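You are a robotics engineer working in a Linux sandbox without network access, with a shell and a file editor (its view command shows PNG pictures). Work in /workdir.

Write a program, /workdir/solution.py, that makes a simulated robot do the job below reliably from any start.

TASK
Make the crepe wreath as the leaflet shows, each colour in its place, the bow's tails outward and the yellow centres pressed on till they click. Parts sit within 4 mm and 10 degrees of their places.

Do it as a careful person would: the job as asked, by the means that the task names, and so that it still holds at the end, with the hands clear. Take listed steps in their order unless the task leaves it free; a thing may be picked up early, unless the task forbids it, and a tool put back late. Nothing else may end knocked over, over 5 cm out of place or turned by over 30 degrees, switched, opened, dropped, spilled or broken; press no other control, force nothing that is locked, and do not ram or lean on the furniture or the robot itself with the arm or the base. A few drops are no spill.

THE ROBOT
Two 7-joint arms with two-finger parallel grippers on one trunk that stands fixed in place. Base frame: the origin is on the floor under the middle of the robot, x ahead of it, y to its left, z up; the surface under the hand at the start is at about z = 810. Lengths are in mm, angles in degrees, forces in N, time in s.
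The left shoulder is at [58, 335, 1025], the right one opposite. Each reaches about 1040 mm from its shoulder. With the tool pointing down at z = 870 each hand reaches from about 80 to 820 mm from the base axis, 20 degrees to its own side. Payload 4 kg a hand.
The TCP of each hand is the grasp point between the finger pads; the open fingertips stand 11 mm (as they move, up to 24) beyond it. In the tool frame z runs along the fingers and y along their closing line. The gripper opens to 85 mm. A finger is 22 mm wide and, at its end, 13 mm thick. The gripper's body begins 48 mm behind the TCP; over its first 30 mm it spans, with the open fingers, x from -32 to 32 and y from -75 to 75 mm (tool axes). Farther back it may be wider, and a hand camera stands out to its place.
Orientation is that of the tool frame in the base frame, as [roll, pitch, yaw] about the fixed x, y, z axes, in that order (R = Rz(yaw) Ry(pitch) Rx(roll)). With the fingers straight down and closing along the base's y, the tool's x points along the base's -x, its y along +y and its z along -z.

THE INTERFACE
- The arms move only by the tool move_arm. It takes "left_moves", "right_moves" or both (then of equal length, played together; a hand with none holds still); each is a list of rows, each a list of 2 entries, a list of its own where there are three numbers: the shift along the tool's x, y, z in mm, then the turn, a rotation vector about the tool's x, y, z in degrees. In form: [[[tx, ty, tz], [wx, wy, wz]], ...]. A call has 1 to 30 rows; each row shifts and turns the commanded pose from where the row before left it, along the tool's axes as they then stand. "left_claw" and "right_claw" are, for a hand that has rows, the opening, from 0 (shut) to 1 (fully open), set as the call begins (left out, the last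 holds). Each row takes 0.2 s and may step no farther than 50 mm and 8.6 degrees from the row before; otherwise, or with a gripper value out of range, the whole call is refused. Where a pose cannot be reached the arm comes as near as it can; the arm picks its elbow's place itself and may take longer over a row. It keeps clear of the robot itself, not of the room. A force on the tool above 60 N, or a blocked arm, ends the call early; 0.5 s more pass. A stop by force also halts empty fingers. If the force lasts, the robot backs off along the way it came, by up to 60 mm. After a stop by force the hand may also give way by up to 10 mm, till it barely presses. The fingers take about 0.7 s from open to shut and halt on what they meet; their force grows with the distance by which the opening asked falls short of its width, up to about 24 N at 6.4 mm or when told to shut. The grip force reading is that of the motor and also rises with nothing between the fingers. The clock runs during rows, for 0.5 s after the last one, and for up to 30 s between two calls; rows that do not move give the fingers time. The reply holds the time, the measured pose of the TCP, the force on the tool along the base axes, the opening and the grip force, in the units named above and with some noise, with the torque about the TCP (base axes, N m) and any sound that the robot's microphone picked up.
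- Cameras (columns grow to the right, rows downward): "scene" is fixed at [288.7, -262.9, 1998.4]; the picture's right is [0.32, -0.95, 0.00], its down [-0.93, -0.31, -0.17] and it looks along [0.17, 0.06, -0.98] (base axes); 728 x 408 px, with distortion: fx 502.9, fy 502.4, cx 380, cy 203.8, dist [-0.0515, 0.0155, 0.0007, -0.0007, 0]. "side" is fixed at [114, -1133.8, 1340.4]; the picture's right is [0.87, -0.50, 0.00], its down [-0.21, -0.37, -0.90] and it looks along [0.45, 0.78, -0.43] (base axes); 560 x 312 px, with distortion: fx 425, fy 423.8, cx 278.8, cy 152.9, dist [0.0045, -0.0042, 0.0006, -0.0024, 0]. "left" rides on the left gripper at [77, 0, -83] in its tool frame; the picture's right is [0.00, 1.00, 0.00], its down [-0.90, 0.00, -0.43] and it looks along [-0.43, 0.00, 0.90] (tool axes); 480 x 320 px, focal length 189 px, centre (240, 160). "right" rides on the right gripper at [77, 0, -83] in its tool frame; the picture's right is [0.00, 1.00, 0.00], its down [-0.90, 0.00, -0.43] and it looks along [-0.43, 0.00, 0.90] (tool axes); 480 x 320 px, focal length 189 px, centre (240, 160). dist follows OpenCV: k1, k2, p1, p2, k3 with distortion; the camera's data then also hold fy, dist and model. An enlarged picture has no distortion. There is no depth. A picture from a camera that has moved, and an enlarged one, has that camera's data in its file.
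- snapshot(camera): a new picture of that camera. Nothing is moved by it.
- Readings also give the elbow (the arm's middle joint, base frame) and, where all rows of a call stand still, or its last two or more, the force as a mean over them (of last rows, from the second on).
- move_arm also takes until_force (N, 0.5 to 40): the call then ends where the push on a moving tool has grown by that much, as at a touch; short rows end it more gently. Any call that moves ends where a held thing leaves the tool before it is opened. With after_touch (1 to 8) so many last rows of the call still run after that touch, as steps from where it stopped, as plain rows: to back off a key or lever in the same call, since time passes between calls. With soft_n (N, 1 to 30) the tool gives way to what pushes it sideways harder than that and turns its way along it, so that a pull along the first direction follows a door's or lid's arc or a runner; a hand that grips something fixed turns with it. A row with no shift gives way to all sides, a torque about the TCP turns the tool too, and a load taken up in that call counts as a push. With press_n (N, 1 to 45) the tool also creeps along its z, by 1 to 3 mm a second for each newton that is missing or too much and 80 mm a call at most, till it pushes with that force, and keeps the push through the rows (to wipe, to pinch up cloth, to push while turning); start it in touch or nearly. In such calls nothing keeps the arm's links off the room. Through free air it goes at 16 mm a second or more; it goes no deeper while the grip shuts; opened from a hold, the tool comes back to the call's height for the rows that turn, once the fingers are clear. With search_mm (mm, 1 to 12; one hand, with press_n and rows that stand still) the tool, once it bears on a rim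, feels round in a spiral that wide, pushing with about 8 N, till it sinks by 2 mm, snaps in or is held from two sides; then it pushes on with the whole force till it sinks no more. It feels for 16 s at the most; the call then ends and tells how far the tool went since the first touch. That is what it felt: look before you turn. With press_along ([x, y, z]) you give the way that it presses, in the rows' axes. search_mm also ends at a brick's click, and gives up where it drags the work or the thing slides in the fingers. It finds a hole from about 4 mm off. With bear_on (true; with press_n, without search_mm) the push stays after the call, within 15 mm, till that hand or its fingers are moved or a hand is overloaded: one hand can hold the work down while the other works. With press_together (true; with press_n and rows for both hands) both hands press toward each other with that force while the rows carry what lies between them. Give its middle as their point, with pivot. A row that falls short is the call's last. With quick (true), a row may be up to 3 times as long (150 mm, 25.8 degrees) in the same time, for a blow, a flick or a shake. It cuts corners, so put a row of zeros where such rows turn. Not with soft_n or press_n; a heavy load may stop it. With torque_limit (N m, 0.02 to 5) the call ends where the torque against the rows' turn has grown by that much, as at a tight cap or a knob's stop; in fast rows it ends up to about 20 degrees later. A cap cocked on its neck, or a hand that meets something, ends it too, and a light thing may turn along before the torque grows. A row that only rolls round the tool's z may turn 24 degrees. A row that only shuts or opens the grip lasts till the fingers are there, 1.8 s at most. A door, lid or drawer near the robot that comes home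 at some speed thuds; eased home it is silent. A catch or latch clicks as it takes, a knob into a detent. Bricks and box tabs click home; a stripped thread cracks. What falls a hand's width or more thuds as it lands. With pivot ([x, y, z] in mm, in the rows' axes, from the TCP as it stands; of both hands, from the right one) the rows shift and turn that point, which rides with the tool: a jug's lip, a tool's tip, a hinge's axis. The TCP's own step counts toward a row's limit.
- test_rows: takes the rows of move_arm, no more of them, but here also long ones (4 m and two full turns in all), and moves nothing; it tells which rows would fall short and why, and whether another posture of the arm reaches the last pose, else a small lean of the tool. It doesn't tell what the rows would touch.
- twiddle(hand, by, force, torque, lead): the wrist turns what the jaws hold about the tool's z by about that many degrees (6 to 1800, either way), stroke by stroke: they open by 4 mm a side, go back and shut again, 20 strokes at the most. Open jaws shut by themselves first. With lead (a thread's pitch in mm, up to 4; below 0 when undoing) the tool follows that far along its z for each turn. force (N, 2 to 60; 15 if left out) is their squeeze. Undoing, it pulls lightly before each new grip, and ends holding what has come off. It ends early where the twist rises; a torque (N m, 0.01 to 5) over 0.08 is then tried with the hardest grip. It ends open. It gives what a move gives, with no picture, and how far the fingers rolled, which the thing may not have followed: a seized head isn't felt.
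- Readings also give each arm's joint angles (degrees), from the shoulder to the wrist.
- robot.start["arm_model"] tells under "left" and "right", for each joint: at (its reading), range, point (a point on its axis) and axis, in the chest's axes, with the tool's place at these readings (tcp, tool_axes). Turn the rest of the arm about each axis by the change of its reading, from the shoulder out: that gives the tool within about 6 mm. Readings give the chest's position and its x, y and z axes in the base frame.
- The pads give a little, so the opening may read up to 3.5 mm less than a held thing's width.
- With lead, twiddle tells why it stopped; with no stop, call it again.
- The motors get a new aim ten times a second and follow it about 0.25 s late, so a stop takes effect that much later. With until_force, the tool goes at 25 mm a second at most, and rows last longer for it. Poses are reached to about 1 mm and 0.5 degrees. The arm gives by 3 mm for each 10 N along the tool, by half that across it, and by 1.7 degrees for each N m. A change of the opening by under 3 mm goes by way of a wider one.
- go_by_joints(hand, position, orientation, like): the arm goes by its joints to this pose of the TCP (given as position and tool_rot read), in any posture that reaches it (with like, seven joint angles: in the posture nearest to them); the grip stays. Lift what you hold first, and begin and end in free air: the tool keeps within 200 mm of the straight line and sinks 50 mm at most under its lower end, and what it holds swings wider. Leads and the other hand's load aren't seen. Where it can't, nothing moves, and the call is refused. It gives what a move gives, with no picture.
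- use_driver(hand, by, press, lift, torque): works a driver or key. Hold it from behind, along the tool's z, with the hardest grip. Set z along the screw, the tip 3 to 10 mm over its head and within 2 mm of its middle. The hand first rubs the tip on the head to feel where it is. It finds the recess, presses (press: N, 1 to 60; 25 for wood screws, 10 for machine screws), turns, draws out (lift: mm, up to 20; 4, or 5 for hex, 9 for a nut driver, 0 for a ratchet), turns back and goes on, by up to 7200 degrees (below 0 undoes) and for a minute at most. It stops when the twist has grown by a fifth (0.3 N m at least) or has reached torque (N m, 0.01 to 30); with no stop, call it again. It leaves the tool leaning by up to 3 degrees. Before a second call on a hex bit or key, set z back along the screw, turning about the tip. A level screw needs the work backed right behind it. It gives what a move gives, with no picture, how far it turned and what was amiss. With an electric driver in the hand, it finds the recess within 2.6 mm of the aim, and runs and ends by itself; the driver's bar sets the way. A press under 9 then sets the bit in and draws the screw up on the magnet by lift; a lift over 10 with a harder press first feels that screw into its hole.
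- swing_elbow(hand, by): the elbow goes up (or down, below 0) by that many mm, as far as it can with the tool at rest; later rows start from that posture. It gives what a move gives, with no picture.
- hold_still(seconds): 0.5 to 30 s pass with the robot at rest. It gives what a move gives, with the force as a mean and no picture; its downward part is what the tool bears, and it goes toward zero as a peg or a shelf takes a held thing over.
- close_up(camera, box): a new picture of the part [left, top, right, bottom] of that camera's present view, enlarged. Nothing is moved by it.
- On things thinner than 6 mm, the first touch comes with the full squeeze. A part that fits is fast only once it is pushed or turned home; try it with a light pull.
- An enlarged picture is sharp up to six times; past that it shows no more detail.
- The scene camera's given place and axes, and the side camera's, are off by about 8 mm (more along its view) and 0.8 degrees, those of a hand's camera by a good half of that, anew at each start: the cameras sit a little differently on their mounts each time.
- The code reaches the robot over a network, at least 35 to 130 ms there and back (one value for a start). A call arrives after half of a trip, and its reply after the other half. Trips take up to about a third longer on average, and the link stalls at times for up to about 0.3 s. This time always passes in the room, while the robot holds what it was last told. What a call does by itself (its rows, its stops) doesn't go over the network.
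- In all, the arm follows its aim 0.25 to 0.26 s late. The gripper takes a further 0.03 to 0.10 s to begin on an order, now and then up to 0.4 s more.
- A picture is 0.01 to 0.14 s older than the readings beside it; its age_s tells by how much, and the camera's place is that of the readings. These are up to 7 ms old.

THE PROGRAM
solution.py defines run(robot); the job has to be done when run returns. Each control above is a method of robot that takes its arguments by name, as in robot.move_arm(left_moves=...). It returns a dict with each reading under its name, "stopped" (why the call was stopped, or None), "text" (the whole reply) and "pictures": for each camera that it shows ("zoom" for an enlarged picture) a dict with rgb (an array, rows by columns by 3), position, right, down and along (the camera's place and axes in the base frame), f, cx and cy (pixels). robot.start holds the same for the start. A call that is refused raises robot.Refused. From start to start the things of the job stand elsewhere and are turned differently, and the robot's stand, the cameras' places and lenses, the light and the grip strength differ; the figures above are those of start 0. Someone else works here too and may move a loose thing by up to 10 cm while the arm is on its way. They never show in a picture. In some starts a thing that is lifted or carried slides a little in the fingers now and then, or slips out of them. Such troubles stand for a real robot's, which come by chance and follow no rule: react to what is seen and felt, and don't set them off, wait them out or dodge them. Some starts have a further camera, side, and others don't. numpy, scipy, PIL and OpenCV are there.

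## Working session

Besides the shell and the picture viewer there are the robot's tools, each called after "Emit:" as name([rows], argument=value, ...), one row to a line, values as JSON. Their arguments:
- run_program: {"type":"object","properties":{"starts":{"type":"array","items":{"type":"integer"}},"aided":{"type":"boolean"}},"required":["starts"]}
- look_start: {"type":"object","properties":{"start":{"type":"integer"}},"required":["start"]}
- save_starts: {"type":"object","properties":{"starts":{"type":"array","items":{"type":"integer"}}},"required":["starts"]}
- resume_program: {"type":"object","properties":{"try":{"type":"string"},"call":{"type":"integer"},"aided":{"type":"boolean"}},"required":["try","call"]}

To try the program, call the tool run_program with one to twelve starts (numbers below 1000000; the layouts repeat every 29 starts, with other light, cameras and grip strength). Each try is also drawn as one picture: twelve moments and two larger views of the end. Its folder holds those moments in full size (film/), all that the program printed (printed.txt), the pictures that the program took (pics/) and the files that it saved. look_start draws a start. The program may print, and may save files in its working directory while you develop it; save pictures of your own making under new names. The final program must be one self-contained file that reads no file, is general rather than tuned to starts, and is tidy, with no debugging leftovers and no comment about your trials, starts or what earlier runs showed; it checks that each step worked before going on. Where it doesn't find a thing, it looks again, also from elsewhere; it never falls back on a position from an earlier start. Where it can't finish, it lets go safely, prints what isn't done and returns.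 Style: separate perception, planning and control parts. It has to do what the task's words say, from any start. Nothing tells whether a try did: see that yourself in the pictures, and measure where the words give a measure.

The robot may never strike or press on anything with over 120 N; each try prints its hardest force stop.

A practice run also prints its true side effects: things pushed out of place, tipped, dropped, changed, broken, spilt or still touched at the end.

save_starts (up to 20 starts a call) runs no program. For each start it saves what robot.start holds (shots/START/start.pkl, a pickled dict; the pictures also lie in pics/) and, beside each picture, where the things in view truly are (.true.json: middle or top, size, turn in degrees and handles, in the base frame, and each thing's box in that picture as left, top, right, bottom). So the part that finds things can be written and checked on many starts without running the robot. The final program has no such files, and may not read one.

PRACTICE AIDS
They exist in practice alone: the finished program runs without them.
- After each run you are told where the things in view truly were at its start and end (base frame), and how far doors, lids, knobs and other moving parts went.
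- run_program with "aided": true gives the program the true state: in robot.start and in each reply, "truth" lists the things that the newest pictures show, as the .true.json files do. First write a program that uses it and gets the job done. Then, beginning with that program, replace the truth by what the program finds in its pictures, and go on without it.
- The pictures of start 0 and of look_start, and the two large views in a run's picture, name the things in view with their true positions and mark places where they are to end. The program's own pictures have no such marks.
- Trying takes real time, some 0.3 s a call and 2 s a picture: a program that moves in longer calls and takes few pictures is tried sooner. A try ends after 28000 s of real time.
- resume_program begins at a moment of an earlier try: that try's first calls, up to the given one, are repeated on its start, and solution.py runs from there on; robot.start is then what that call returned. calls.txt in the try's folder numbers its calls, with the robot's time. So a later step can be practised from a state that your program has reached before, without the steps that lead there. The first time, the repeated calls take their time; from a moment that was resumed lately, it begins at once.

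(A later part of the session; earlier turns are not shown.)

```bash
cd /workdir; cat src/f_plan.py
```

```text
# ======================================================================================
# Planning
# ======================================================================================

UPPER_ARM, FOREARM, WRIST_TO_TCP = 420.8, 314.4, 309.5
TILTS = (0, 8, 16, 24, 32, 40, 48, 55)
CRUISE = 64.0       # how high over the table the fingertips and their load travel
TOO_COSTLY = 30.0   # costs have no unit; a plan that costs more is not carried out
LEAN_COST = 0.4     # for each degree by which a part is left leaning
ROW_SHIFT, ROW_TURN = 40.0, 8.0


def barrier(value, soft, hard):
    """Nothing up to the soft limit, 2 at the hard one, and steep beyond it."""
    excess = np.maximum((value - soft) / (hard - soft), 0)
    return 2 * excess ** 2 + 60 * np.maximum(excess - 1, 0)


def wrist_of(stances):
    return stances[..., :3] - WRIST_TO_TCP * tool_axes(stances)[..., 2]


def elbow_of(shoulder, wrist):
    """Where the elbow stands when it is as high as it can be."""
    stretch = np.linalg.norm(wrist - shoulder, axis=-1, keepdims=True)
    line = (wrist - shoulder) / stretch
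    along = np.minimum((stretch ** 2 + UPPER_ARM ** 2 - FOREARM ** 2) / (2 * stretch), UPPER_ARM)
    return shoulder + along * line + np.sqrt(UPPER_ARM ** 2 - along ** 2) * unit(UP - line * line[..., 2:])


def strain(shoulder, stances):
    """The cost of nearing the ends of the arm's reach and joints, a straight wrist, or the other arm."""
    axes, wrist = tool_axes(stances), wrist_of(stances)
    line, forearm = wrist - shoulder, wrist - elbow_of(shoulder, wrist)
    stretch, fingers = np.linalg.norm(line, axis=-1), axes[..., 2]
    twist = abs(bearing(np.einsum("...i,...ij->...j", forearm, axes)))
    least_bend = angle_between(line, fingers) - angle_between(line, forearm)
    return (barrier(stretch, 698, 718) + barrier(stretch, 335, 295) + barrier(twist, 130, 165)
            + barrier(angle_between(forearm, fingers), 98, 110) + barrier(least_bend, 26, 12)
            + barrier(np.linalg.norm(wrist - mirrored(shoulder), axis=-1), 250, 180))


def upright_arm(shoulder, stances):
    """The cost of an upper arm that stands nearly upright, from where it may wind the wrong way."""
    wrist = wrist_of(stances)
    rise = angle_between(elbow_of(shoulder, wrist) - shoulder, (wrist - shoulder) * [1, 1, 0])
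    return (np.maximum(rise - 65, 0) / 12) ** 2


def hand_spheres(opening):
    """The hand as rows of (x, y, z, radius, the gap it should keep), in the tool's frame."""
    tip, inner = finger_reach(opening), opening / 2
    side = [(x, inner + 4, tip - back, 5, 5) for x in (-6, 6) for back in (5, 18)]
    side += [(0, inner + 13, tip - 36, 14, 8), (0, inner * 0.6 + 24, -42, 19, 10), (0, 56, -68, 19, 14)]
    middle = [(0, 0, -85, 38, 14), (0, 0, -125, 42, 14), (0, 0, -175, 48, 20), (0, 0, -240, 55, 25),
              (0, 0, -310, 62, 25), (82, 0, -93, 30, 16), (50, 0, -115, 25, 14)]
    return np.vstack([side, np.array(side) * [1, -1, 1, 1, 1], middle])


def card_distance(leaflet, points):
    """How far points are from the leaflet with its stand, or from the wall behind it."""
    x, y, z = np.moveaxis(leaflet.inverse() @ points, -1, 0)
    slope = np.hypot(CARD_BACK, CARD_TOP)
    beyond = np.array([(z * CARD_BACK - x * CARD_TOP) / slope, abs(y) - CARD_WIDTH / 2,
                       (x * CARD_BACK + z * CARD_TOP) / slope - slope])
    distance = np.linalg.norm(beyond.clip(min=0), axis=0) + beyond.max(0).clip(max=0)
    return np.minimum(distance, WALL_BEHIND_CARD - x)


class Obstacles:
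    """The leaflet, and the other things as a cloud of points; those below the floor do not count."""

    def __init__(self, scene, without=None, floor=TABLE_Z):
        wreath = [circle(radius, RING_TOP, 120) for radius in (80, 90, 100, 110, RING_RADIUS)]
        wreath.append(filled(wreath_shape(scene.mounted)[len(RING):]))
        parts = [part.pose @ filled(part.kind.shape) for part in scene.sure_parts() if part is not without]
        points = np.vstack([scene.ring @ np.vstack(wreath)] + parts)
        self.tree = cKDTree(np.unique(np.round(points[points[:, 2] > floor] / 2) * 2, axis=0))
        self.leaflet = scene.leaflet

    def room(self, points):
        return np.minimum(self.tree.query(points)[0], card_distance(self.leaflet, points))

    def crowding(self, stances, spheres, card_gap=26):
        centres = stances[:, None, :3] + np.einsum("nij,sj->nsi", tool_axes(stances), spheres[:, :3])
        radii, wanted = spheres[:, 3], spheres[:, 4]
        gaps, low = np.full(centres.shape[:2], 90.0), centres[..., 2] - radii - wanted < self.tree.maxes[2]
        gaps[low] = self.tree.query(centres[low], distance_upper_bound=90)[0].clip(max=90)
        return np.maximum(barrier((gaps - radii) / wanted, 1, 0),
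                          barrier(card_distance(self.leaflet, centres) - radii, card_gap, 8)).max(1)


def effort(shoulder, stances, obstacles, spheres):
    cost = strain(shoulder, stances)
    possible = cost < TOO_COSTLY
    cost[possible] += obstacles.crowding(stances[possible], spheres)
    return cost


def station_cost(shoulder, stances, obstacles, rise):
    """The cost of working at the stances, and of looking with open fingers from the rise above them."""
    narrow, wide = hand_spheres(31), hand_spheres(FULLY_OPEN)
    swing = wrap(stances[..., 3] - bearing(wrist_of(stances) - shoulder))
    return (np.maximum(effort(shoulder, stances, obstacles, narrow),
                       effort(shoulder, moved(stances, rise * UP), obstacles, wide))
            + (stances[..., 4] / 25) ** 2 + (swing / 130) ** 2)


def best_of(costs):
    return np.unravel_index(costs.argmin(), costs.shape)


def grasps_of(kind):
    """Every way to hold a part: its grips, and the hand's stances for them in the part's frame."""
    grips, stances = [], []
    for grip in kind.grips:
        for tilt in TILTS:
            low_end = np.interp(tilt, [0, 15, 50], [0, 7, 9.5])
            stance = np.array([0, 0, 0, grip.heading, tilt], float)
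            height = grip.tip_height + (FINGER_WIDTH / 2 - low_end) * np.sin(np.radians(tilt))
            grips.append(grip)
            stances.append(moved(stance, height * UP - pose_of(stance) @ [-low_end, 0, FINGER_REACH]))
    return grips, np.array(stances)


def plan_seats(scene, shoulder, kind, peg, grasps, other_side=False):
    """For each turn that the part may sit in and each grasp: cost, seating stance, viewing stance."""
    seat = scene.seat(kind, peg)
    frames = [Pose.level(seat.p, seat.yaw + yaw) for yaw in range(0, 360, kind.symmetry)]
    stances, rise = on_frames(frames, grasps), TABLE_Z + CRUISE - seat.p[2]
    obstacles = Obstacles(scene, floor=seat.p[2] + min(grip.tip_height for grip in kind.grips))
    lookouts = np.array([moved(stances, rise * UP + 66 * toward(stances[..., 3] + aside))
                         for aside in (138, -138)])
    looking = effort(shoulder, lookouts, obstacles, hand_spheres(31))
    first = (looking[0] < looking[1]) != (other_side & (looking.max(0) < TOO_COSTLY / 3))
    lookouts = np.where(first[..., None], lookouts[0], lookouts[1])
    return station_cost(shoulder, stances, obstacles, rise) + looking.min(0) / 2, stances, lookouts


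def plan_spots(scene, shoulder, part, near, grasps, onward):
    """For some free spots and turns and each grasp: the cost and the stance of setting a part down.

    onward is the shoulder of the arm that is to take it from there.
    """
    spots, obstacles = grid(np.arange(*WORK_DEPTH, 25), span(1000, 25), [TABLE_Z]), Obstacles(scene, part)
    spots, radius = spots[scene.off_outline(spots) < 0], part.kind.radius
    worth = (barrier(apart(spots, onward), 600, 740) + barrier(apart(spots, onward), 400, 280)
             + barrier(apart(spots, shoulder), 660, 1000) + apart(spots, near) / 500
             + 3 * barrier(obstacles.room(spots) - radius, 36, 20)
             + 3 * barrier(apart(spots, scene.ring.p) - radius, 190, 165)
             + sum(barrier(apart(spots, spot), 110, 90) for spot in scene.taken))
    chosen = []
    for index in np.argsort(worth):
        if len(chosen) < 14 and all(apart(spots[index], spots[other]) > 45 for other in chosen):
            chosen.append(index)
    stances = on_frames([Pose.level(spots[index], yaw) for index in chosen for yaw in HEADINGS], grasps)
    cost = station_cost(shoulder, stances, obstacles, CRUISE)
    return cost + np.repeat(worth[chosen], len(HEADINGS))[:, None], stances


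def table_gaps(stances):
    """How high over the table the fingertips are, and the rest of the hand."""
    upward, body = tool_axes(stances)[:, 2], hand_spheres(31)
    body, heights = body[body[:, 3] > 15], stances[:, 2] - TABLE_Z
    return (heights + (upward @ FINGERTIPS.T).min(1),
            heights + (upward @ body[:, :3].T - body[:, 3]).min(1))


def settled(kind, leans):
    """The lean to reckon with after letting go: a centre that topples onto its side rolls on to its top."""
    if kind is CENTRE:
        return np.where(leans < 48, leans, np.minimum(90 + 6 * abs(leans - 92), 170))
    return leans


def layings_of(kind, held):
    """The stances, over a spot's frame, that can lay a held part down, and the lean it is left with."""
    tilts = np.r_[span(60, 3), np.clip(stance_of(held.inverse())[4], -60, 60)]
    stances = grid([0], [0], [TABLE_Z], [0], tilts)
    axes, (tips, body) = tool_axes(stances), table_gaps(stances)
    lowest = np.minimum((axes[:, 2] @ (held @ filled(kind.shape)).T).min(1), tips)
    stances[:, :3] = -np.c_[(axes @ (held @ kind.middle))[:, :2], lowest]
    possible = body - lowest > 16
    return stances[possible], settled(kind, angle_between(axes @ held.R[:, 2], UP))[possible]


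def plan_laying(scene, shoulder, part, held, near, onward):
    """The stance that lays a held part on a free spot, as upright as the hand can turn it."""
    grasps, leans = layings_of(part.kind, held)
    good = leans < leans.min() + 30
    costs, stances = plan_spots(scene, shoulder, part, near, grasps[good], onward)
    return stances[best_of(costs + LEAN_COST * leans[good])]


@dataclass
class Pick:
    cost: float
    side: str
    part: Part
    grip: Grip
    stance: np.ndarray
    onward: str = None      # the arm that takes over after the part is set down; None to mount it


def plan_pick(scene, shoulders, sides, parts, peg):
    """The best way to take one of the parts: to its peg at once, or else to a better place."""
    kind = parts[0].kind
    grips, grasps = grasps_of(kind)
    shallow = np.array([grip.tip_height / 8 for grip in grips])
    taking = {(side, part): shallow + station_cost(shoulders[side], on_frames([part.pose], grasps)[0],
                                                   obstacles, CRUISE)
              for part in parts for obstacles in [Obstacles(scene, without=part)] for side in sides}

    def option(side, part, costs, onward=None):
        best = costs.argmin()
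        return Pick(costs[best], side, part, grips[best], on_frames([part.pose], grasps)[0, best], onward)

    def by_way_of_table(side, part, onward):
        costs = taking[side, part].copy()
        good = np.argsort(costs)[:20]
        laying = plan_spots(scene, shoulders[side], part, part.pose.p, grasps[good], shoulders[onward])[0]
        costs[good] += laying.min(0)
        costs[np.setdiff1d(np.arange(len(costs)), good)] = np.inf
        return option(side, part, costs, onward)

    side, part = min(taking, key=lambda key: taking[key].min())
    if peg is None:
        onward = min(shoulders, key=lambda side: apart(shoulders[side], scene.ring.p))
    else:
        seating = {side: plan_seats(scene, shoulders[side], kind, peg, grasps)[0].min(0)
                   for side in shoulders}
        onward = min(seating, key=lambda side: seating[side].min())
        direct = min((option(*key, taking[key] + seating[key[0]]) for key in taking),
                     key=lambda pick: pick.cost)
        ideal = taking[side, part].min() + seating[onward].min()
        if direct.cost < min(ideal + 2.5 + 4 * part.moves, TOO_COSTLY):
            return direct
    return min((by_way_of_table(side, part, onward) for side in sides), key=lambda pick: pick.cost)


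def in_the_way(scene, kind, peg):
    """The loose parts that a part would cover, or hem in, once it is on its peg."""
    cover = cKDTree((scene.seat(kind, peg) @ filled(kind.shape))[:, :2])
    return [part for part in scene.sure_parts()
            if cover.query((part.pose @ filled(part.kind.shape))[:, :2])[0].min() < 6
            or cover.query(part.pose.p[:2])[0] < 22]


def undergrowth(points, middle):
    """The points around a middle, with the space under them, which a hand from above cannot reach."""
    points = points[apart(points, middle) < 50]
    points = np.vstack([points - drop * UP for drop in range(0, 36, 7)])
    return points[points[:, 2] > middle[2] - 20]


def finger_gaps(stances, narrowest, widest, points):
    """How near any of the points comes to the space that the fingers sweep between two openings."""
    x, y, z = np.einsum("nij,npi->jnp", tool_axes(stances), points - stances[:, None, :3])
    beyond = [abs(x) - FINGER_WIDTH / 2, z - FINGER_REACH,
              narrowest / 2 - abs(y), abs(y) - widest / 2 - FINGER_THICKNESS]
    return np.max(beyond, axis=0).min(1, initial=10)


def grasps_of_fallen(part, around):
    """Ways to hold a part as it lies among the points around it: costs, grips and stances."""
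    kind, own, found = part.kind, filled(part.kind.shape), []
    across, depth = grid(span(9, 3), [0, 2, 4, 6]).T
    offsets = np.c_[across, np.zeros_like(depth), FINGER_REACH - depth]
    grips = [replace(grip, play=7) for grip in kind.grips + [ENDWISE]] if kind is CENTRE else kind.grips
    for grip in grips:
        line = part.pose.R @ grip.line
        roll = abs(angle_between(line, UP) - 90)
        if roll > 48:
            continue
        core = part.pose @ ((grip.tip_height + kind.height) / 2 * UP)
        beside = abs((own - kind.middle) @ grip.line) > grip.width / 2 + 0.5
        points = undergrowth(np.vstack([around, part.pose @ own[beside]]), core)
        for tilt in span(56, 8):
            stance = np.r_[core, bearing(line) + 90, tilt]
            stances = moved(np.tile(stance, (len(offsets), 1)), -offsets @ tool_axes(stance).T)
            (tips, body), gaps = table_gaps(stances), finger_gaps(stances, grip.width + 2, grip.opening, points)
            costs = (barrier(gaps, 1.5, -0.5) + barrier(tips, 2.5, 0.5) + barrier(body, 22, 14)
                     + 0.35 * (6 - depth) + 0.08 * abs(across) + (roll / 8) ** 2)
            found.append((costs.min(), grip, stances[costs.argmin()]))
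    return found


def plan_rescue(scene, shoulders, part, random):
    """A way to take a part that does not lie flat, and to turn it as far upright as may be.

    Near-equal ways are drawn by lot, so that one that fails is not tried again and again.
    """
    grasps = grasps_of_fallen(part, Obstacles(scene, part).tree.data)
    costs, grips, stances = (np.array(column) for column in zip(*grasps))
    leans = np.array([layings_of(part.kind, pose_of(stance).inverse() @ part.pose)[1].min()
                      for stance in stances])
    costs += random.uniform(0, 1.2, len(costs))
    obstacles = Obstacles(scene, part, floor=min(part.pose.p[2] + 20, TABLE_Z + 40))
    sides = list(shoulders)
    taking = costs + [station_cost(shoulders[side], stances, obstacles, CRUISE) for side in sides]
    arm, best = best_of(np.where(taking < TOO_COSTLY, taking + LEAN_COST * leans, np.inf))
    return Pick(taking[arm, best], sides[arm], part, grips[best], stances[best], sides[arm])


def hemmed_in(scene, part):
    """Whether a part has come so close to something that it cannot be taken in the usual way."""
    return Obstacles(scene, part).room(part.pose @ part.kind.middle) < 34


def overhung(scene, part):
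    """Whether a centre has rolled under something."""
    own, around = part.pose @ filled(part.kind.shape), Obstacles(scene, part).tree.data
    around = around[(around[:, 2] > own[:, 2].max() - 1) & (apart(around, part.pose.p) < 20)]
    return part.kind is CENTRE and apart(around[:, None], own).min(initial=10) < 2


def way_out(scene, part):
    """The shift along the table that takes a part toward open space."""
    steps = toward(HEADINGS)[:, None] * np.arange(4, 25, 4)[:, None]
    room = Obstacles(scene, part).room(part.pose @ part.kind.middle + steps)
    return steps[np.sqrt(room.clip(min=0)).sum(1).argmax(), -1]


def plan_drag(scene, shoulders, part, way, random):
    """A way to set the shut fingertips on top of a part and to draw it along: cost, arm and stance."""
    own, obstacles = part.pose @ filled(part.kind.shape), Obstacles(scene, part)
    top = own[own[:, 2] > own[:, 2].max() - 1].mean(0)
    options = grid([0], [0], [0], HEADINGS, TILTS[:5], [-9, -5], [-5, 0, 5])
    stances, touch = options[:, :5], np.c_[options[:, 5:], np.full(len(options), FINGER_REACH)]
    stances = moved(stances, top - np.einsum("nij,nj->ni", tool_axes(stances), touch))
    points = undergrowth(obstacles.tree.data, top + way / 2)
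    gaps = np.min([finger_gaps(moved(stances, share * way), 0, 0, points) for share in (0, 0.5, 1)], axis=0)
    costs = barrier(gaps, 3, -1) + apart(touch, UP) / 5 + random.uniform(0, 1.2, len(stances))
    above, sides = Obstacles(scene, part, floor=min(top[2] + 12, TABLE_Z + 40)), list(shoulders)
    costs = costs + [station_cost(shoulders[side], stances, above, CRUISE) for side in sides]
    arm, best = best_of(costs)
    return costs[arm, best], sides[arm], stances[best]


def plan_vantage(scene, shoulder, point, distance, earlier):
    """A stance from which the camera sees a point from that far, and not from the earlier places."""
    stances, options = grid([0], [0], [0], HEADINGS, [20, 32, 44]), []
    for side in (-1, 1):
        sight = CAMERA @ (distance * unit(np.array([0.3 * side, -0.27, 1])))
        options.append(moved(stances, point - tool_axes(stances) @ sight))
    stances = np.vstack(options)
    cameras = stances[:, :3] + tool_axes(stances) @ CAMERA.p
    obstacles = Obstacles(scene)
    sight_lines = point + unit(cameras - point)[:, None] * np.arange(8, 45, 4)[:, None]
    cost = (station_cost(shoulder, stances, obstacles, 0) + upright_arm(shoulder, stances)
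            + 2 * barrier(obstacles.tree.query(sight_lines)[0].min(1), 12, 0)
            + barrier(stances[:, 2] - TABLE_Z, 130, 100) - 0.8 * (stances[:, 4] / 25) ** 2
            + sum(barrier(angle_between(cameras - point, place - point), 36, -4) * 4 for place in earlier))
    return cost.min(), stances[cost.argmin()]


def sweep(shoulder, start, goal, per_row=1):
    """Stances a row apart: the wrist goes straight, and the hand never winds past the shoulder."""
    ends = np.array([start, goal], float)
    wrists = wrist_of(ends)
    outward = bearing(wrists - shoulder)
    ends[:, 3] = outward + wrap(ends[:, 3] - outward)

    def stances(count):
        shares = np.linspace(0, 1, count + 1)[:, None]
        path = ends[0] + shares * (ends[1] - ends[0])
        return moved(path, (wrists[0] + shares * (wrists[1] - wrists[0]) - wrist_of(path)) * [1, 1, 0])

    steps = np.diff(stances(16), axis=0) * 16
    rows = max(np.linalg.norm(steps[:, :3], axis=1).max() / ROW_SHIFT, np.hypot(*steps[0, 3:]) / ROW_TURN)
    return stances((int(rows) + 1) * per_row)[1:]


def plan_route(shoulder, start, goal, obstacles, spheres):
    """A way to the goal, direct or by the best of some detours.

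    Returns by how much it is worse than its two ends, and its stances.
    """
    per_row = 5

    def costs(stances):
        crowding = obstacles.crowding(stances, spheres, 40) if obstacles else np.zeros(len(stances))
        return np.array([strain(shoulder, stances) / 2, crowding])

    at_ends = costs(np.array([start, goal]))

    def route(*stops):
        path = np.vstack([sweep(shoulder, a, b, per_row) for a, b in zip(stops, stops[1:])])
        ends = np.array([start, goal])[:, None, :3]
        nearness = np.exp(-(np.linalg.norm(path[:, :3] - ends, axis=2) / 50) ** 2)
        excess = (costs(path) - (at_ends[..., None] * nearness).max(1)).clip(min=0)
        return excess.max(1).sum(), path[per_row - 1::per_row]

    routes = [route(start, goal)]
    if routes[0][0] > 0.6:
        random, direct = np.random.default_rng(0), routes[0][1]
        offsets = random.normal(size=(400, 5)) * [90, 90, 30, 30, 10] * random.uniform(0.2, 1.3, (400, 1))
        offsets[:, 2] = abs(offsets[:, 2]) + abs(offsets[:, 4])
        stops = direct[random.integers(len(direct), size=400)] + offsets
        stops[:, 4] = stops[:, 4].clip(min(0, start[4], goal[4]), TILTS[-1])
        routes += [route(start, stop, goal) for stop in stops]
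    return min(routes, key=lambda found: found[0] + 0.03 * len(found[1]))
```

```bash
cd /workdir; cat src/g_hand.py
```

```text
# ======================================================================================
# Control
# ======================================================================================

STILL = [[0, 0, 0], [0, 0, 0]]


class Setback(Exception):
    """A step went wrong, but may be tried again after a fresh look."""


class Bump(Setback):
    """The hand met something where it expected free air."""


class Shortfall(Setback):
    """The arm did not get to where it was sent."""


class Astray(Setback):
    """A part is not where it should be, and has to be looked for between two places."""

    def __init__(self, kind, what, place, other_place=None):
        super().__init__(f"the {kind.name} {what}")
        self.kind, self.places = kind, np.array([place, place if other_place is None else other_place])


@dataclass
class Load:
    part: Part
    grip: Grip
    pose: Pose      # of the part, in the tool's frame


class Hand:
    """One arm with its gripper and camera."""

    def __init__(self, robot, side):
        self.robot, self.side, self.sign = robot, side, 1 if side == "left" else -1
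        self.shoulder = np.array(robot.start["chest position"]) + [58, 335 * self.sign, 0]
        self.park = np.array([290, 500 * self.sign, TABLE_Z + 330, 15 * self.sign, 0])
        self.read(robot.start)
        self.aim = self.pose        # the commanded pose, which the rows start from
        self.mount = CAMERA
        self.load = None

    # ---- Readings and pictures

    def read(self, reply):
        def own(name):
            return np.array(reply[f"{self.side}_{name}"], float)

        self.pose = Pose(own("position"), Rotation.from_euler("xyz", own("tool_rot"), degrees=True).as_matrix())
        self.opening, self.force = float(own("grip_width")), own("contact_force")
        self.elbow, self.joints = own("elbow"), own("joint angles")

    @property
    def stance(self):
        return stance_of(self.pose)

    @property
    def wound_up(self):
        """Whether the arm has strayed from its usual posture toward the end of a joint's range."""
        return self.joints[5] < 0 or any(abs(self.joints[::2]) > [112, 130, 168, 168])

    def snapshot(self):
        return self.robot.snapshot(camera=self.side)["pictures"][self.side]

    def close_up(self, points):
        """An enlarged picture of the part of the camera's view that takes in the points."""
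        seen = (self.pose @ self.mount).inverse() @ points
        pixels = PICTURE_SIZE / 2 + FOCAL_LENGTH * seen[:, :2] / np.maximum(seen[:, 2:], 20)
        low, high = pixels.min(0).clip(0, PICTURE_SIZE), pixels.max(0).clip(0, PICTURE_SIZE)
        half = PICTURE_SIZE / 2 * np.clip(((high - low) / PICTURE_SIZE).max(), 0.2, 1)
        middle = np.clip((low + high) / 2, half, PICTURE_SIZE - half)
        return self.enlarged([int(edge) for edge in np.r_[middle - half, middle + half]])

    def enlarged(self, box):
        return self.robot.close_up(camera=self.side, box=box)["pictures"]["zoom"]

    def view(self, picture, blockers=()):
        """A picture just taken, in the base frame, with the gripper and its load masked."""
        solids = gripper_solids(self.opening)
        if self.load:
            solids += [self.load.pose @ piece.points for piece in self.load.part.kind.shape]
        return View(picture, self.pose @ self.mount, [self.pose @ solid for solid in solids] + list(blockers))

    def inner_view(self, picture):
        """A picture just taken, in the tool's frame."""
        return View(picture, self.mount, gripper_solids(self.opening))

    # ---- Moves

    def send(self, rows, opening=None, **options):
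        if opening is not None:
            options[f"{self.side}_claw"] = min(opening / FULLY_OPEN, 1.0)
        for first in range(0, len(rows), 30):
            try:
                reply = self.robot.move_arm(**{f"{self.side}_moves": rows[first:first + 30]}, **options)
            except self.robot.Refused as refusal:
                self.aim = self.pose
                raise Setback(f"a move was refused: {refusal}") from refusal
            self.read(reply)
            if reply["stopped"]:
                self.aim = self.pose
                break
        if self.load and abs(self.opening - self.load.grip.width) > 3.5:
            part = self.load.part
            self.release()
            raise Astray(part.kind, "slipped", self.pose.p, part.pose.p)
        return reply

    def wait(self, rows=2, opening=None):
        self.send([STILL] * rows, opening)

    def rows_through(self, poses):
        rows = []
        for pose in poses:
            step, self.aim = self.aim.inverse() @ pose, pose
            rows.append([step.p.tolist(), turn_vector(step.R).tolist()])
        return rows

    def miss(self):
        return np.r_[self.pose.p - self.aim.p, turn_vector(self.pose.R @ self.aim.R.T)]

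    def follow(self, path, opening=None):
        """Moves through free air along stances that are a row apart."""
        reply = self.send(self.rows_through(map(pose_of, path)) + [STILL] * 2, opening)
        if reply["stopped"] or np.linalg.norm(self.force) > 6:
            raise Bump(f"the {self.side} arm met something on its way")
        for _ in range(4):
            before = self.pose
            if np.linalg.norm(self.miss()) < 4:
                break
            self.wait(3)
            if np.linalg.norm(self.pose.p - before.p) < 0.5:
                break
        miss = self.miss()
        if np.linalg.norm(miss[:3]) > 4 or np.linalg.norm(miss[3:]) > 1.5:
            self.aim = self.pose
        else:
            self.aim = self.aim.nudged(miss * [0.6, 0.6, 0.6, 0.25, 0.25, 0.25])
        if np.linalg.norm(miss[:3]) > 14 or np.linalg.norm(miss[3:]) > 4:
            raise Shortfall(f"the {self.side} arm fell short")

    def go(self, stance, opening=None):
        self.follow(sweep(self.shoulder, stance_of(self.aim), stance), opening)

    def rise_to(self, height):
        """Goes straight up till the fingertips and the load are that high over the table."""
        low_points = [FINGERTIPS] + ([self.load.pose @ filled(self.load.part.kind.shape)] if self.load else [])
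        lowest = (self.pose @ np.vstack(low_points))[:, 2].min()
        if lowest < TABLE_Z + height - 5:
            self.go(moved(stance_of(self.aim), (TABLE_Z + height - lowest) * UP))

    def shift(self, by, rest=2):
        self.send(self.rows_through([self.aim.shifted(by)]) + [STILL] * rest)

    def feel_down(self, stance, opening=None):
        """Goes down to a stance, slowly at the end, and stops at a touch. Returns the height left."""
        start, goal = self.aim, pose_of(stance)
        length, by = np.linalg.norm(goal.p - start.p), turn_vector(goal.R @ start.R.T)
        left = np.r_[np.arange(length - 5, 8, -5), 8, 6, 4, 2, 0]
        poses = [start.nudged(np.r_[goal.p - start.p, by] * (1 - rest / length)) for rest in left[left < length]]
        self.send(self.rows_through(poses), opening, until_force=3.5)
        return self.pose.p[2] - goal.p[2]

    def rows_along(self, way):
        return self.rows_through([self.aim.shifted(way * share) for share in np.linspace(0.125, 1, 8)])

    def slide(self, way):
        """Goes slowly along the table, and stops if something resists."""
        self.send(self.rows_along(way), until_force=6)

    def wipe(self, way):
        """Goes slowly along the table, pressing lightly on what is under the fingertips."""
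        self.send([STILL] * 4 + self.rows_along(way), press_n=4, press_along=(-UP @ self.pose.R).tolist())
        self.aim = self.pose

    def centre_load(self, point):
        """Brings the load's axis over a point, in steps small enough not to upset the arm."""
        for near_enough in np.linspace(0.4, 0.9, 8):
            miss = (point - self.pose @ self.load.pose.p) * [1, 1, 0]
            size = np.linalg.norm(miss)
            if size < near_enough:
                return
            self.shift(miss * (1 if size < 0.9 else 0.7 if size < 3 else min(1, 20 / size)))

    def press_down(self, force, depth, search=None):
        """Creeps straight down by up to that depth, till it pushes with that force."""
        options = {"search_mm": search} if search else {}
        reply = self.send([STILL] * int(depth / 3.2 + 4), press_n=force,
                          press_along=(-UP @ self.pose.R).tolist(), **options)
        self.aim = self.pose
        return reply["text"]

    def ease_off(self):
        """Takes back the push that is left after a press."""
        for _ in range(3):
            if self.force[2] < 3:
                return
            self.shift(0.27 * (self.force[2] - 1) * UP, rest=1)
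            self.aim = self.pose

    def grip(self, grip):
        """Shuts the fingers. If they do not meet the grip's width, opens them again and returns False."""
        self.wait(4, 0)
        if abs(self.opening - grip.width) < 2.5:
            return True
        self.open_to(grip.opening)
        return False

    def open_to(self, opening):
        for _ in range(3):
            self.wait(3, opening)
            if self.opening > opening - 3:
                break

    def release(self):
        grip, self.load = self.load.grip, None
        self.open_to(grip.opening)

    def raise_elbow(self):
        sag = elbow_of(self.shoulder, wrist_of(self.stance))[2] - self.elbow[2]
        if sag > 25:
            try:
                self.read(self.robot.swing_elbow(hand=self.side, by=float(sag)))
                self.aim = Pose(self.pose.p, self.aim.R)
            except self.robot.Refused:
                pass

    def unwind(self):
        """Goes by its joints to the parking stance, in the usual posture."""
        goal = pose_of(self.park)
        try:
            self.read(self.robot.go_by_joints(
                hand=self.side, position=goal.p.tolist(), like=[-35 * self.sign, 0, 0, 95, 0, 85, 20 * self.sign],
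                orientation=Rotation.from_matrix(goal.R).as_euler("xyz", degrees=True).tolist()))
            self.aim = self.pose
        except self.robot.Refused:
            pass
```

```bash
cd /workdir; cat src/h_job.py
```

```text
# ======================================================================================
# The job
# ======================================================================================

# Stances from which the left hand looks over the table; the right hand takes their mirror images.
SURVEY = np.array([(440, 120, 1190, 0, 35), (470, 120, 1190, 0, 56), (350, 150, 1190, 0, 15),
                   (460, 540, 1190, 15, 32)], float)
GRIPPER_BOX = [110, 150, 370, 320]
FAIR_FIT = 0.42     # the least share of a shape's edges that must be found for it to count as seen
GOOD_FIT = 0.66     # the same, for a part that might lie any way
TRIES = 14


class Job:
    def __init__(self, robot):
        self.hands = {side: Hand(robot, side) for side in ("left", "right")}
        self.shoulders = {side: hand.shoulder for side, hand in self.hands.items()}
        self.calibrated = {side: 0.0 for side in self.hands}
        self.scene = Scene()
        self.random = np.random.default_rng(0)
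        self.surveys, self.viewpoints = 0, deque(maxlen=2)
        self.key = None         # where the ring's key was last seen
        self.in_doubt = True    # whether the table has to be surveyed before the next step
        self.jostled = False    # whether the wreath has to be checked before it
        self.astray = []        # the parts that have to be looked for before it

    # ---- Getting about

    def nearest_hand(self, point):
        return min(self.hands.values(), key=lambda hand: apart(hand.shoulder, point))

    def travel(self, hand, goal, opening=None):
        """Takes a hand to a stance over the table, with the other one out of the way."""
        for other in self.hands.values():
            if other is not hand and apart(other.pose.p, other.park) > 40:
                self.reach(other, other.park)
        self.reach(hand, goal, opening)

    def reach(self, hand, goal, opening=None):
        """Goes to a stance. If the arm winds itself up on the way, starts anew from its usual posture."""
        with suppress(Shortfall):
            self.cross(hand, goal, opening)
            if not hand.wound_up:
                return
        with suppress(Shortfall):
            hand.rise_to(150)
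        with suppress(Shortfall):
            self.cross(hand, hand.park)
        if hand.pose.p[2] > TABLE_Z + 130:
            hand.unwind()
        self.cross(hand, goal, opening)

    def cross(self, hand, goal, opening=None):
        hand.rise_to(CRUISE)
        spheres = hand_spheres(opening or hand.opening)
        if hand.load:
            rim = hand.load.pose @ circle(hand.load.part.kind.radius - 6, 6, 10)
            spheres = np.vstack([spheres, np.c_[rim, np.full((len(rim), 2), 6)]])
        obstacles = Obstacles(self.scene) if self.scene.ring else None
        cost, path = plan_route(hand.shoulder, stance_of(hand.aim), goal, obstacles, spheres)
        if cost > TOO_COSTLY / 2:
            raise Setback(f"no clear way for the {hand.side} hand")
        hand.follow(path, opening)

    # ---- Looking

    def survey(self):
        """Looks over the whole table with both hands, each time from other places."""
        aside = self.surveys and 70 * toward(137.5 * self.surveys + 60) * [0.6, 1, 0]
        self.surveys += 1
        shots = []
        for hand in self.hands.values():
            for stance in moved(SURVEY, aside) * [1, hand.sign, 1, hand.sign, 1]:
                self.travel(hand, stance, FULLY_OPEN)
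                shots.append((hand, hand.pose, hand.snapshot()))
                if self.calibrated[hand.side] < 0.9:
                    mount, share = camera_mount(hand.enlarged(GRIPPER_BOX))
                    if share > self.calibrated[hand.side]:
                        hand.mount, self.calibrated[hand.side] = mount, share

        def views(blockers):
            return [View(picture, pose @ hand.mount,
                         [pose @ solid for solid in gripper_solids(FULLY_OPEN)] + blockers)
                    for hand, pose, picture in shots]

        scene = self.scene
        score, leaflet = find_leaflet([view for number, view in enumerate(views([]))
                                       if number % len(SURVEY) < 2])
        if score < 0.4:
            raise Setback("the leaflet was not seen")
        scene.leaflet = leaflet
        ring = spot_wreath(views(scene.card_solids()), scene.mounted)[1]
        if ring is None:
            raise Setback("the ring was not seen")
        scene.ring = ring
        self.find_wreath(self.nearest_hand(ring.p))
        scene.loose = find_parts(views(scene.card_solids() + scene.wreath_solids()), 620)
        scene.loose = scene.sure_parts()
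        places = [scene.ring @ circle(RING_RADIUS, 0)] + [part.pose.p for part in scene.loose]
        scene.outline = np.vstack(places + ([] if scene.outline is None else [scene.outline]))
        self.in_doubt = False

    def hover_over(self, hand, point, distance=360):
        """Brings the hand's camera to where it sees a point, each time from another side."""
        cost, stance = plan_vantage(self.scene, hand.shoulder, point, distance, self.viewpoints)
        if cost < TOO_COSTLY:
            self.travel(hand, stance)
        self.viewpoints.append((hand.pose @ hand.mount).p)

    def find_wreath(self, hand):
        """Finds the wreath afresh."""
        scene = self.scene
        for distance in 2 * (340, 380, 420):
            self.hover_over(hand, scene.ring.p, distance)
            rough = spot_wreath([hand.view(hand.snapshot(), scene.card_solids())], scene.mounted)[1]
            if rough is None:
                continue
            view = hand.view(hand.close_up(rough @ circle(165, 20)), scene.card_solids())
            scene.ring, share = fit_wreath(view, scene.mounted, rough)
            in_view = sample(view.open, view.project(rough @ circle(PEG_CIRCLE, 20))[None]).mean()
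            if share > 0.55 and in_view > 0.8 and (scene.mounted or self.find_key(hand)):
                return
        raise Setback("the wreath was not found")

    def find_key(self, hand):
        """Turns the bare ring's frame to its key, the one peg that is no pin. False if it cannot be told.

        If something hides the key, it is the peg that still stands where the key was last seen.
        """
        feet = [self.scene.ring @ peg_pose(peg) for peg in range(PEGS)]
        likeness = [key_likeness(hand.view(hand.close_up(foot @ circle(20, 15))), foot) for foot in feet]
        runner_up, key = np.argsort(likeness)[-2:]
        if likeness[key] > max(0.05, likeness[runner_up] + 0.15):
            self.key = feet[key]
        for foot in feet:
            if self.key and apart(foot.p, self.key.p) < 8:
                self.scene.ring = Pose.level(self.scene.ring.p, foot.yaw)
                return True
        return False

    def hunt(self, kind, places):
        """Looks around one place after another for parts of a kind that are not accounted for."""
        scene = self.scene
        for place in places:
            place = np.r_[place[:2], TABLE_Z]
            hand = self.nearest_hand(place)
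            self.hover_over(hand, place)
            points = find_strays(hand.view(hand.snapshot(), scene.card_solids()), kind, scene.pieces())
            points = points[(apart(points, place) < 300) & (scene.off_outline(points) < 150)]
            if sum(self.locate(kind, point) for point in points[:3]):
                return

    def locate(self, kind, point):
        """Looks at a point from three sides. If a loose part of the kind lies there, notes how."""
        scene, hand, views = self.scene, self.nearest_hand(point), []
        for _ in range(3):
            self.hover_over(hand, point, 290)
            views.append(hand.view(hand.close_up(point + circle(kind.radius + 32, 0)), scene.card_solids()))
        pose, merit = fit_fallen(views, kind, scene.pieces(), point)
        others = ([scene.seat(*step) for step in scene.mounted]
                  + [other.pose for other in scene.sure_parts() if other.kind is not kind])
        if merit < GOOD_FIT or any(np.linalg.norm(pose.p - other.p) < 3.5 for other in others):
            return False
        flat = stands_flat(kind, pose)
        part = Part(kind, on_table(pose) if flat else pose, 1.1, located=True)
        scene.loose = [other for other in scene.loose
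                       if other.kind is not kind or apart(other.pose.p, pose.p) > 6] + [part]
        part.awkward = not flat or hemmed_in(scene, part)
        return True

    # ---- Taking and setting down

    def pick(self, parts, peg):
        """Takes one of the parts. Returns the hand, and the arm that is to take over, if any."""
        scene = self.scene
        plan = plan_pick(scene, self.shoulders, self.hands, parts, peg)
        if plan.cost > TOO_COSTLY:
            plan.part.score -= 0.1
            raise Setback(f"no way to take the {plan.part.kind.name}")
        hand = self.hands[plan.side]
        self.travel(hand, moved(plan.stance, (CRUISE + 6) * UP), FULLY_OPEN)
        hand.raise_elbow()
        part = self.examine(hand, plan.part)
        plan = plan_pick(scene, self.shoulders, [hand.side], [part], peg)
        if plan.cost > TOO_COSTLY:
            raise Setback(f"no way to take the {part.kind.name}")
        self.travel(hand, moved(plan.stance, CRUISE * UP), plan.grip.opening)
        self.take(hand, part, plan.grip, plan.stance)
        return hand, plan.onward

    def examine(self, hand, expected):
        """The part under the hand, as it lies now."""
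        scene, kind, picture = self.scene, expected.kind, hand.snapshot()
        found = scene.notice(hand.view(picture, scene.card_solids() + scene.wreath_solids()), 240)
        found = [part for part in found if overlap(part, expected)]
        part = found[0] if found else expected
        if part.kind is kind:
            scene.forget(part)
            view = hand.view(picture, scene.card_solids())
            pose, share = fit_lying(view, kind, part.pose, 5, 24 if kind in BLOOMS else 12)
            if share > (FAIR_FIT if found else 0.75):
                if kind.tumbles and not expected.located:
                    view = hand.view(hand.close_up(pose @ circle(kind.radius + 20, 6)), scene.card_solids())
                    if looks_tumbled(view, kind, pose):
                        raise Astray(kind, "has tumbled over", pose.p)
                part.pose, part.score = pose, 1.0
                scene.loose.append(part)
                return part
        if scene.short_of(kind):
            raise Astray(kind, "is not where it was", expected.pose.p)
        raise Setback(f"the {kind.name} has been moved")

    def take(self, hand, part, grip, stance):
        kind = part.kind
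        self.scene.forget(part)
        if hand.feel_down(stance, grip.opening) > kind.height - grip.tip_height - 3.5 or not hand.grip(grip):
            raise Astray(kind, "was missed by the fingers", part.pose.p)
        view = hand.view(hand.close_up(part.pose @ circle(max(0.75 * kind.radius, 20), 6)))
        off_middle = (hand.pose.inverse() @ part.pose.p)[1]
        pose, share = fit_lying(view, kind, part.pose.shifted(-off_middle * hand.pose.R[:, 1]), 3, 8)
        if share < FAIR_FIT - 0.1:
            hand.open_to(grip.opening)
            raise Astray(kind, "was not seen between the fingers", part.pose.p)
        hand.load = Load(part, grip, hand.pose.inverse() @ pose)

    def take_fallen(self, part):
        """Grips a part that lies awkwardly, and returns the hand."""
        scene, kind = self.scene, part.kind
        plan = plan_rescue(scene, self.shoulders, part, self.random)
        if plan.cost >= TOO_COSTLY:
            self.drag_out(part)
            raise Astray(kind, "left no room for the fingers", part.pose.p)
        hand = self.hands[plan.side]
        self.travel(hand, moved(plan.stance, CRUISE * UP), plan.grip.opening)
        hand.raise_elbow()
        blocked = hand.feel_down(plan.stance) > 5
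        if blocked and kind is CENTRE:
            self.drag_out(part)
        scene.forget(part)
        if blocked or not hand.grip(plan.grip):
            raise Astray(kind, "could not be gripped as it lies", part.pose.p)
        held = hand.pose.inverse() @ part.pose
        hand.load = Load(part, plan.grip, held.shifted([0, -(held @ kind.middle)[1], 0]))
        if overhung(scene, part):
            hand.slide(way_out(scene, part))
        return hand

    def drag_out(self, part):
        """Draws a part toward open space under the shut fingertips, if they can get at it."""
        way = way_out(self.scene, part)
        cost, side, stance = plan_drag(self.scene, self.shoulders, part, way, self.random)
        if cost < TOO_COSTLY:
            hand = self.hands[side]
            self.travel(hand, moved(stance, CRUISE * UP), opening=1)
            if hand.feel_down(moved(stance, -3 * UP)) < 7:
                hand.wipe(way)
        self.scene.forget(part)

    def set_down(self, hand, onward):
        """Lays the load on a free spot, handy for the arm that takes it next."""
        scene, part, held = self.scene, hand.load.part, hand.load.pose
        for _ in range(3):
            stance = plan_laying(scene, hand.shoulder, part, held, hand.pose.p, self.shoulders[onward])
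            self.travel(hand, moved(stance, CRUISE * UP))
            if hand.feel_down(moved(stance, -3 * UP)) < 10:
                break
            scene.taken.append(hand.pose @ held.p)
        lying = hand.pose @ held
        hand.release()
        if lying.lean < 15:
            scene.loose.append(Part(part.kind, on_table(lying), moves=part.moves + 1))
        else:
            self.astray.append(Astray(part.kind, "was left leaning", lying.p))
        hand.rise_to(CRUISE)

    # ---- Mounting

    def plan_seat(self, hand, peg, other_side=False):
        kind, grasp = hand.load.part.kind, stance_of(hand.load.pose.inverse())[None]
        costs, stances, lookouts = plan_seats(self.scene, hand.shoulder, kind, peg, grasp, other_side)
        best = best_of(costs)
        if costs[best] > TOO_COSTLY:
            raise Setback("the peg is out of reach with this grip")
        return stances[best], lookouts[best]

    def sight_load(self, hand, picture):
        """Measures the load in the fingers. False if it had to be found anew, having slid."""
        load = hand.load
        held, share = fit_held(hand.inner_view(picture), load.part.kind, load.pose)
        change = load.pose.inverse() @ held
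        if share < 0.5 or change.lean > 20 or np.linalg.norm(change.p) > 7:
            raise Setback(f"the {load.part.kind.name} has shifted in the fingers")
        unmoved, load.pose = held is load.pose, held
        return unmoved

    def sight_peg(self, hand, peg, other_side):
        """From beside the peg, measures it and the load. False if the wreath is not where it was."""
        scene = self.scene
        self.travel(hand, self.plan_seat(hand, peg, other_side)[1])
        picture = hand.close_up(np.vstack([scene.ring @ peg_pose(peg) @ circle(32, 15),
                                           hand.pose @ hand.load.pose @ circle(24, 6)]))
        self.sight_load(hand, picture)
        view = hand.view(picture, scene.card_solids())
        ring, share, peg_share = fit_peg(view, scene.mounted, scene.ring, peg)
        if min(share, peg_share) < FAIR_FIT:
            return False
        scene.ring = ring
        return True

    def insert(self, hand, peg, search):
        """Lowers the load onto its peg and presses it home. False if it does not get there."""
        kind = hand.load.part.kind
        seat, depth = self.scene.seat(kind, peg).p, peg_height(peg) - kind.seat + 3.5
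        for _ in range(3):
            stance = self.plan_seat(hand, peg)[0]
            self.travel(hand, moved(stance, (TABLE_Z + CRUISE - seat[2]) * UP))
            if self.sight_load(hand, hand.close_up(hand.pose @ hand.load.pose @ circle(55, 6))):
                break
        if hand.feel_down(moved(stance, depth * UP)) > 3:
            return False
        hand.wait()
        hand.centre_load(seat)
        return self.press_home(hand, seat, depth, search)

    def press_home(self, hand, seat, depth, search=None):
        """Presses the load down. True if it gets to its seat; a centre has to click or go no farther."""
        kind = hand.load.part.kind
        heard = hand.press_down(kind.press, depth, search)
        for force in (1, 1.6, None):
            miss = hand.pose @ hand.load.pose.p - seat
            clicked, beside = "snap" in heard, apart(miss, UP) > 3 + (search or 0) or miss[2] < -3.5
            if force is None or beside or (clicked if kind is CENTRE else miss[2] < 1.2):
                break
            heard += hand.press_down(force * kind.press, max(miss[2], 0) + 4)
        hand.ease_off()
        if kind is CENTRE:
            return clicked or (not beside and abs(miss[2]) < 1.2)
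        return not beside and miss[2] < 3.5

    def mount(self, hand, peg):
        """Takes the load to its peg and presses it home."""
        failures = 0
        for attempt in range(5):
            if not self.sight_peg(hand, peg, other_side=attempt % 2 == 1):
                self.find_wreath(hand)
            elif self.insert(hand, peg, search=3 if failures else None):
                return
            else:
                failures += 1
                if failures == 2:
                    break
        self.confirm(hand, peg)
        raise Setback(f"the {hand.load.part.kind.name} did not go on")

    def leave_mounted(self, hand, peg):
        kind = hand.load.part.kind
        hand.release()
        self.scene.mounted[kind, peg] = 0.0
        hand.rise_to(CRUISE + 25)
        hand.wait(3, FULLY_OPEN)
        self.confirm(hand, peg)

    def inspect(self, hand, kind, peg):
        """Whether the top part on a peg is seen to sit in its place."""
        scene = self.scene
        view = hand.view(hand.close_up(scene.ring @ peg_pose(peg) @ circle(55, 15)), scene.card_solids())
        pose, part_share = fit_lying(view, kind, scene.seat(kind, peg), 5, 12)
        scene.mounted[kind, peg] = wrap(pose.yaw - scene.seat(kind, peg).yaw, kind.symmetry)
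        ring, share, _ = fit_peg(view, scene.mounted, scene.ring, peg)
        return min(share + 0.12, part_share) > FAIR_FIT and sits_on(ring @ seat_pose(kind, peg), kind, pose)

    def confirm(self, hand, peg):
        """Looks at a peg's top part, from elsewhere if in doubt, and strikes it off if it is not on."""
        kind = self.scene.top_of(peg)
        if kind is None:
            return
        for _ in range(3):
            if self.inspect(hand, kind, peg):
                return
            self.find_wreath(hand)
        del self.scene.mounted[kind, peg]
        raise Astray(kind, "does not sit right", self.scene.seat(kind, peg).p)

    def check_wreath(self):
        """Looks once more at the top part on every peg."""
        hand = self.nearest_hand(self.scene.ring.p)
        self.find_wreath(hand)
        for peg in range(PEGS):
            self.confirm(hand, peg)
        self.jostled = False

    # ---- The steps

    def take_stock(self, kind):
        """Looks for whatever has gone astray, till a part of the kind is at hand."""
        scene = self.scene
        while self.astray:
            lost = self.astray.pop()
            self.find_wreath(self.nearest_hand(scene.ring.p))
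            self.hunt(lost.kind, [lost.places[0] + share * (lost.places[1] - lost.places[0])
                                  for share in (0.1, 0, 0.5, 0.9)])
        if not scene.fallen() and self.jostled:
            self.check_wreath()
        if not scene.fallen() and (self.in_doubt or not scene.at_hand(kind)):
            self.survey()
            if scene.short_of(kind):
                places = scene.ring.p + grid(span(600, 300), span(900, 300), [0])
                places = places[scene.off_outline(places) < 100]
                self.hunt(kind, [scene.ring.p, *sorted(places, key=lambda place: apart(place, scene.ring.p))])
        if not scene.fallen() and not scene.at_hand(kind):
            raise Setback(f"no {kind.name} is in sight")

    def rescue(self, part, kind, peg):
        """Presses a fallen part home if it has landed on the step's peg, or else lays it on the table."""
        seat = self.scene.seat(kind, peg)
        self.jostled |= bool(apart(part.pose.p, self.scene.ring.p) < 200)
        hand = self.take_fallen(part)
        if part.kind is kind and sits_on(seat, kind, part.pose) and self.press_home(hand, seat.p, 8):
            self.leave_mounted(hand, peg)
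        else:
            self.set_down(hand, hand.side)

    def advance(self, kind, peg):
        """Does the next thing toward a step: rights a fallen part, clears the peg, or mounts the part."""
        scene = self.scene
        self.take_stock(kind)
        if scene.fallen():
            self.rescue(scene.fallen()[0], kind, peg)
            return
        blocking = in_the_way(scene, kind, peg)
        strangers = [part for part in blocking if part.kind is not kind or len(blocking) > 1]
        if strangers:
            hand, onward = self.pick(strangers[:1], None)
        else:
            hand, onward = self.pick(blocking or scene.at_hand(kind), peg)
        if onward:
            self.set_down(hand, onward)
        else:
            self.mount(hand, peg)
            self.leave_mounted(hand, peg)

    def recover(self):
        """Leaves both hands empty and above the table."""
        for hand in self.hands.values():
            hand.wait()
            hand.aim = hand.pose
            if hand.load:
                self.set_down(hand, hand.side)
            hand.rise_to(CRUISE)

    def work(self):
        """Takes the steps in their order. Returns the setback that made it give up, if any."""
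        setbacks, rounds, troubled = Counter(), Counter(), False
        while True:
            step = (self.scene.steps_left() or [None])[0]
            rounds[step] += 1
            try:
                if troubled:
                    self.recover()
                    troubled = False
                elif rounds[step] > 4 * TRIES:
                    return Setback("no headway was made")
                elif step:
                    self.advance(*step)
                else:
                    return self.check_wreath()
            except Setback as setback:
                setbacks[step], troubled = setbacks[step] + 1, True
                self.in_doubt |= isinstance(setback, Bump) or setbacks[step] % 3 == 0
                if isinstance(setback, Astray):
                    self.astray.append(setback)
                if setbacks[step] == TRIES:
                    return setback

    def withdraw(self):
        """Lays down what a hand still holds, and takes both hands away from the work."""
        for hand in self.hands.values():
            for attempt in range(4):
                with suppress(Setback):
                    if hand.load and attempt < 2:
                        self.set_down(hand, hand.side)
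                    elif hand.load:
                        hand.feel_down(np.r_[hand.stance[:2], TABLE_Z, hand.stance[3:]])
                        hand.release()
                    self.reach(hand, hand.park, FULLY_OPEN)
                    break


def run(robot):
    job = Job(robot)
    setback = job.work()
    job.withdraw()
    if setback:
        left = ", ".join(f"{kind.name} on peg {peg}" for kind, peg in job.scene.steps_left())
        print(f"Gave up: {setback}. Not done: {left or 'the last look at the wreath'}")
```

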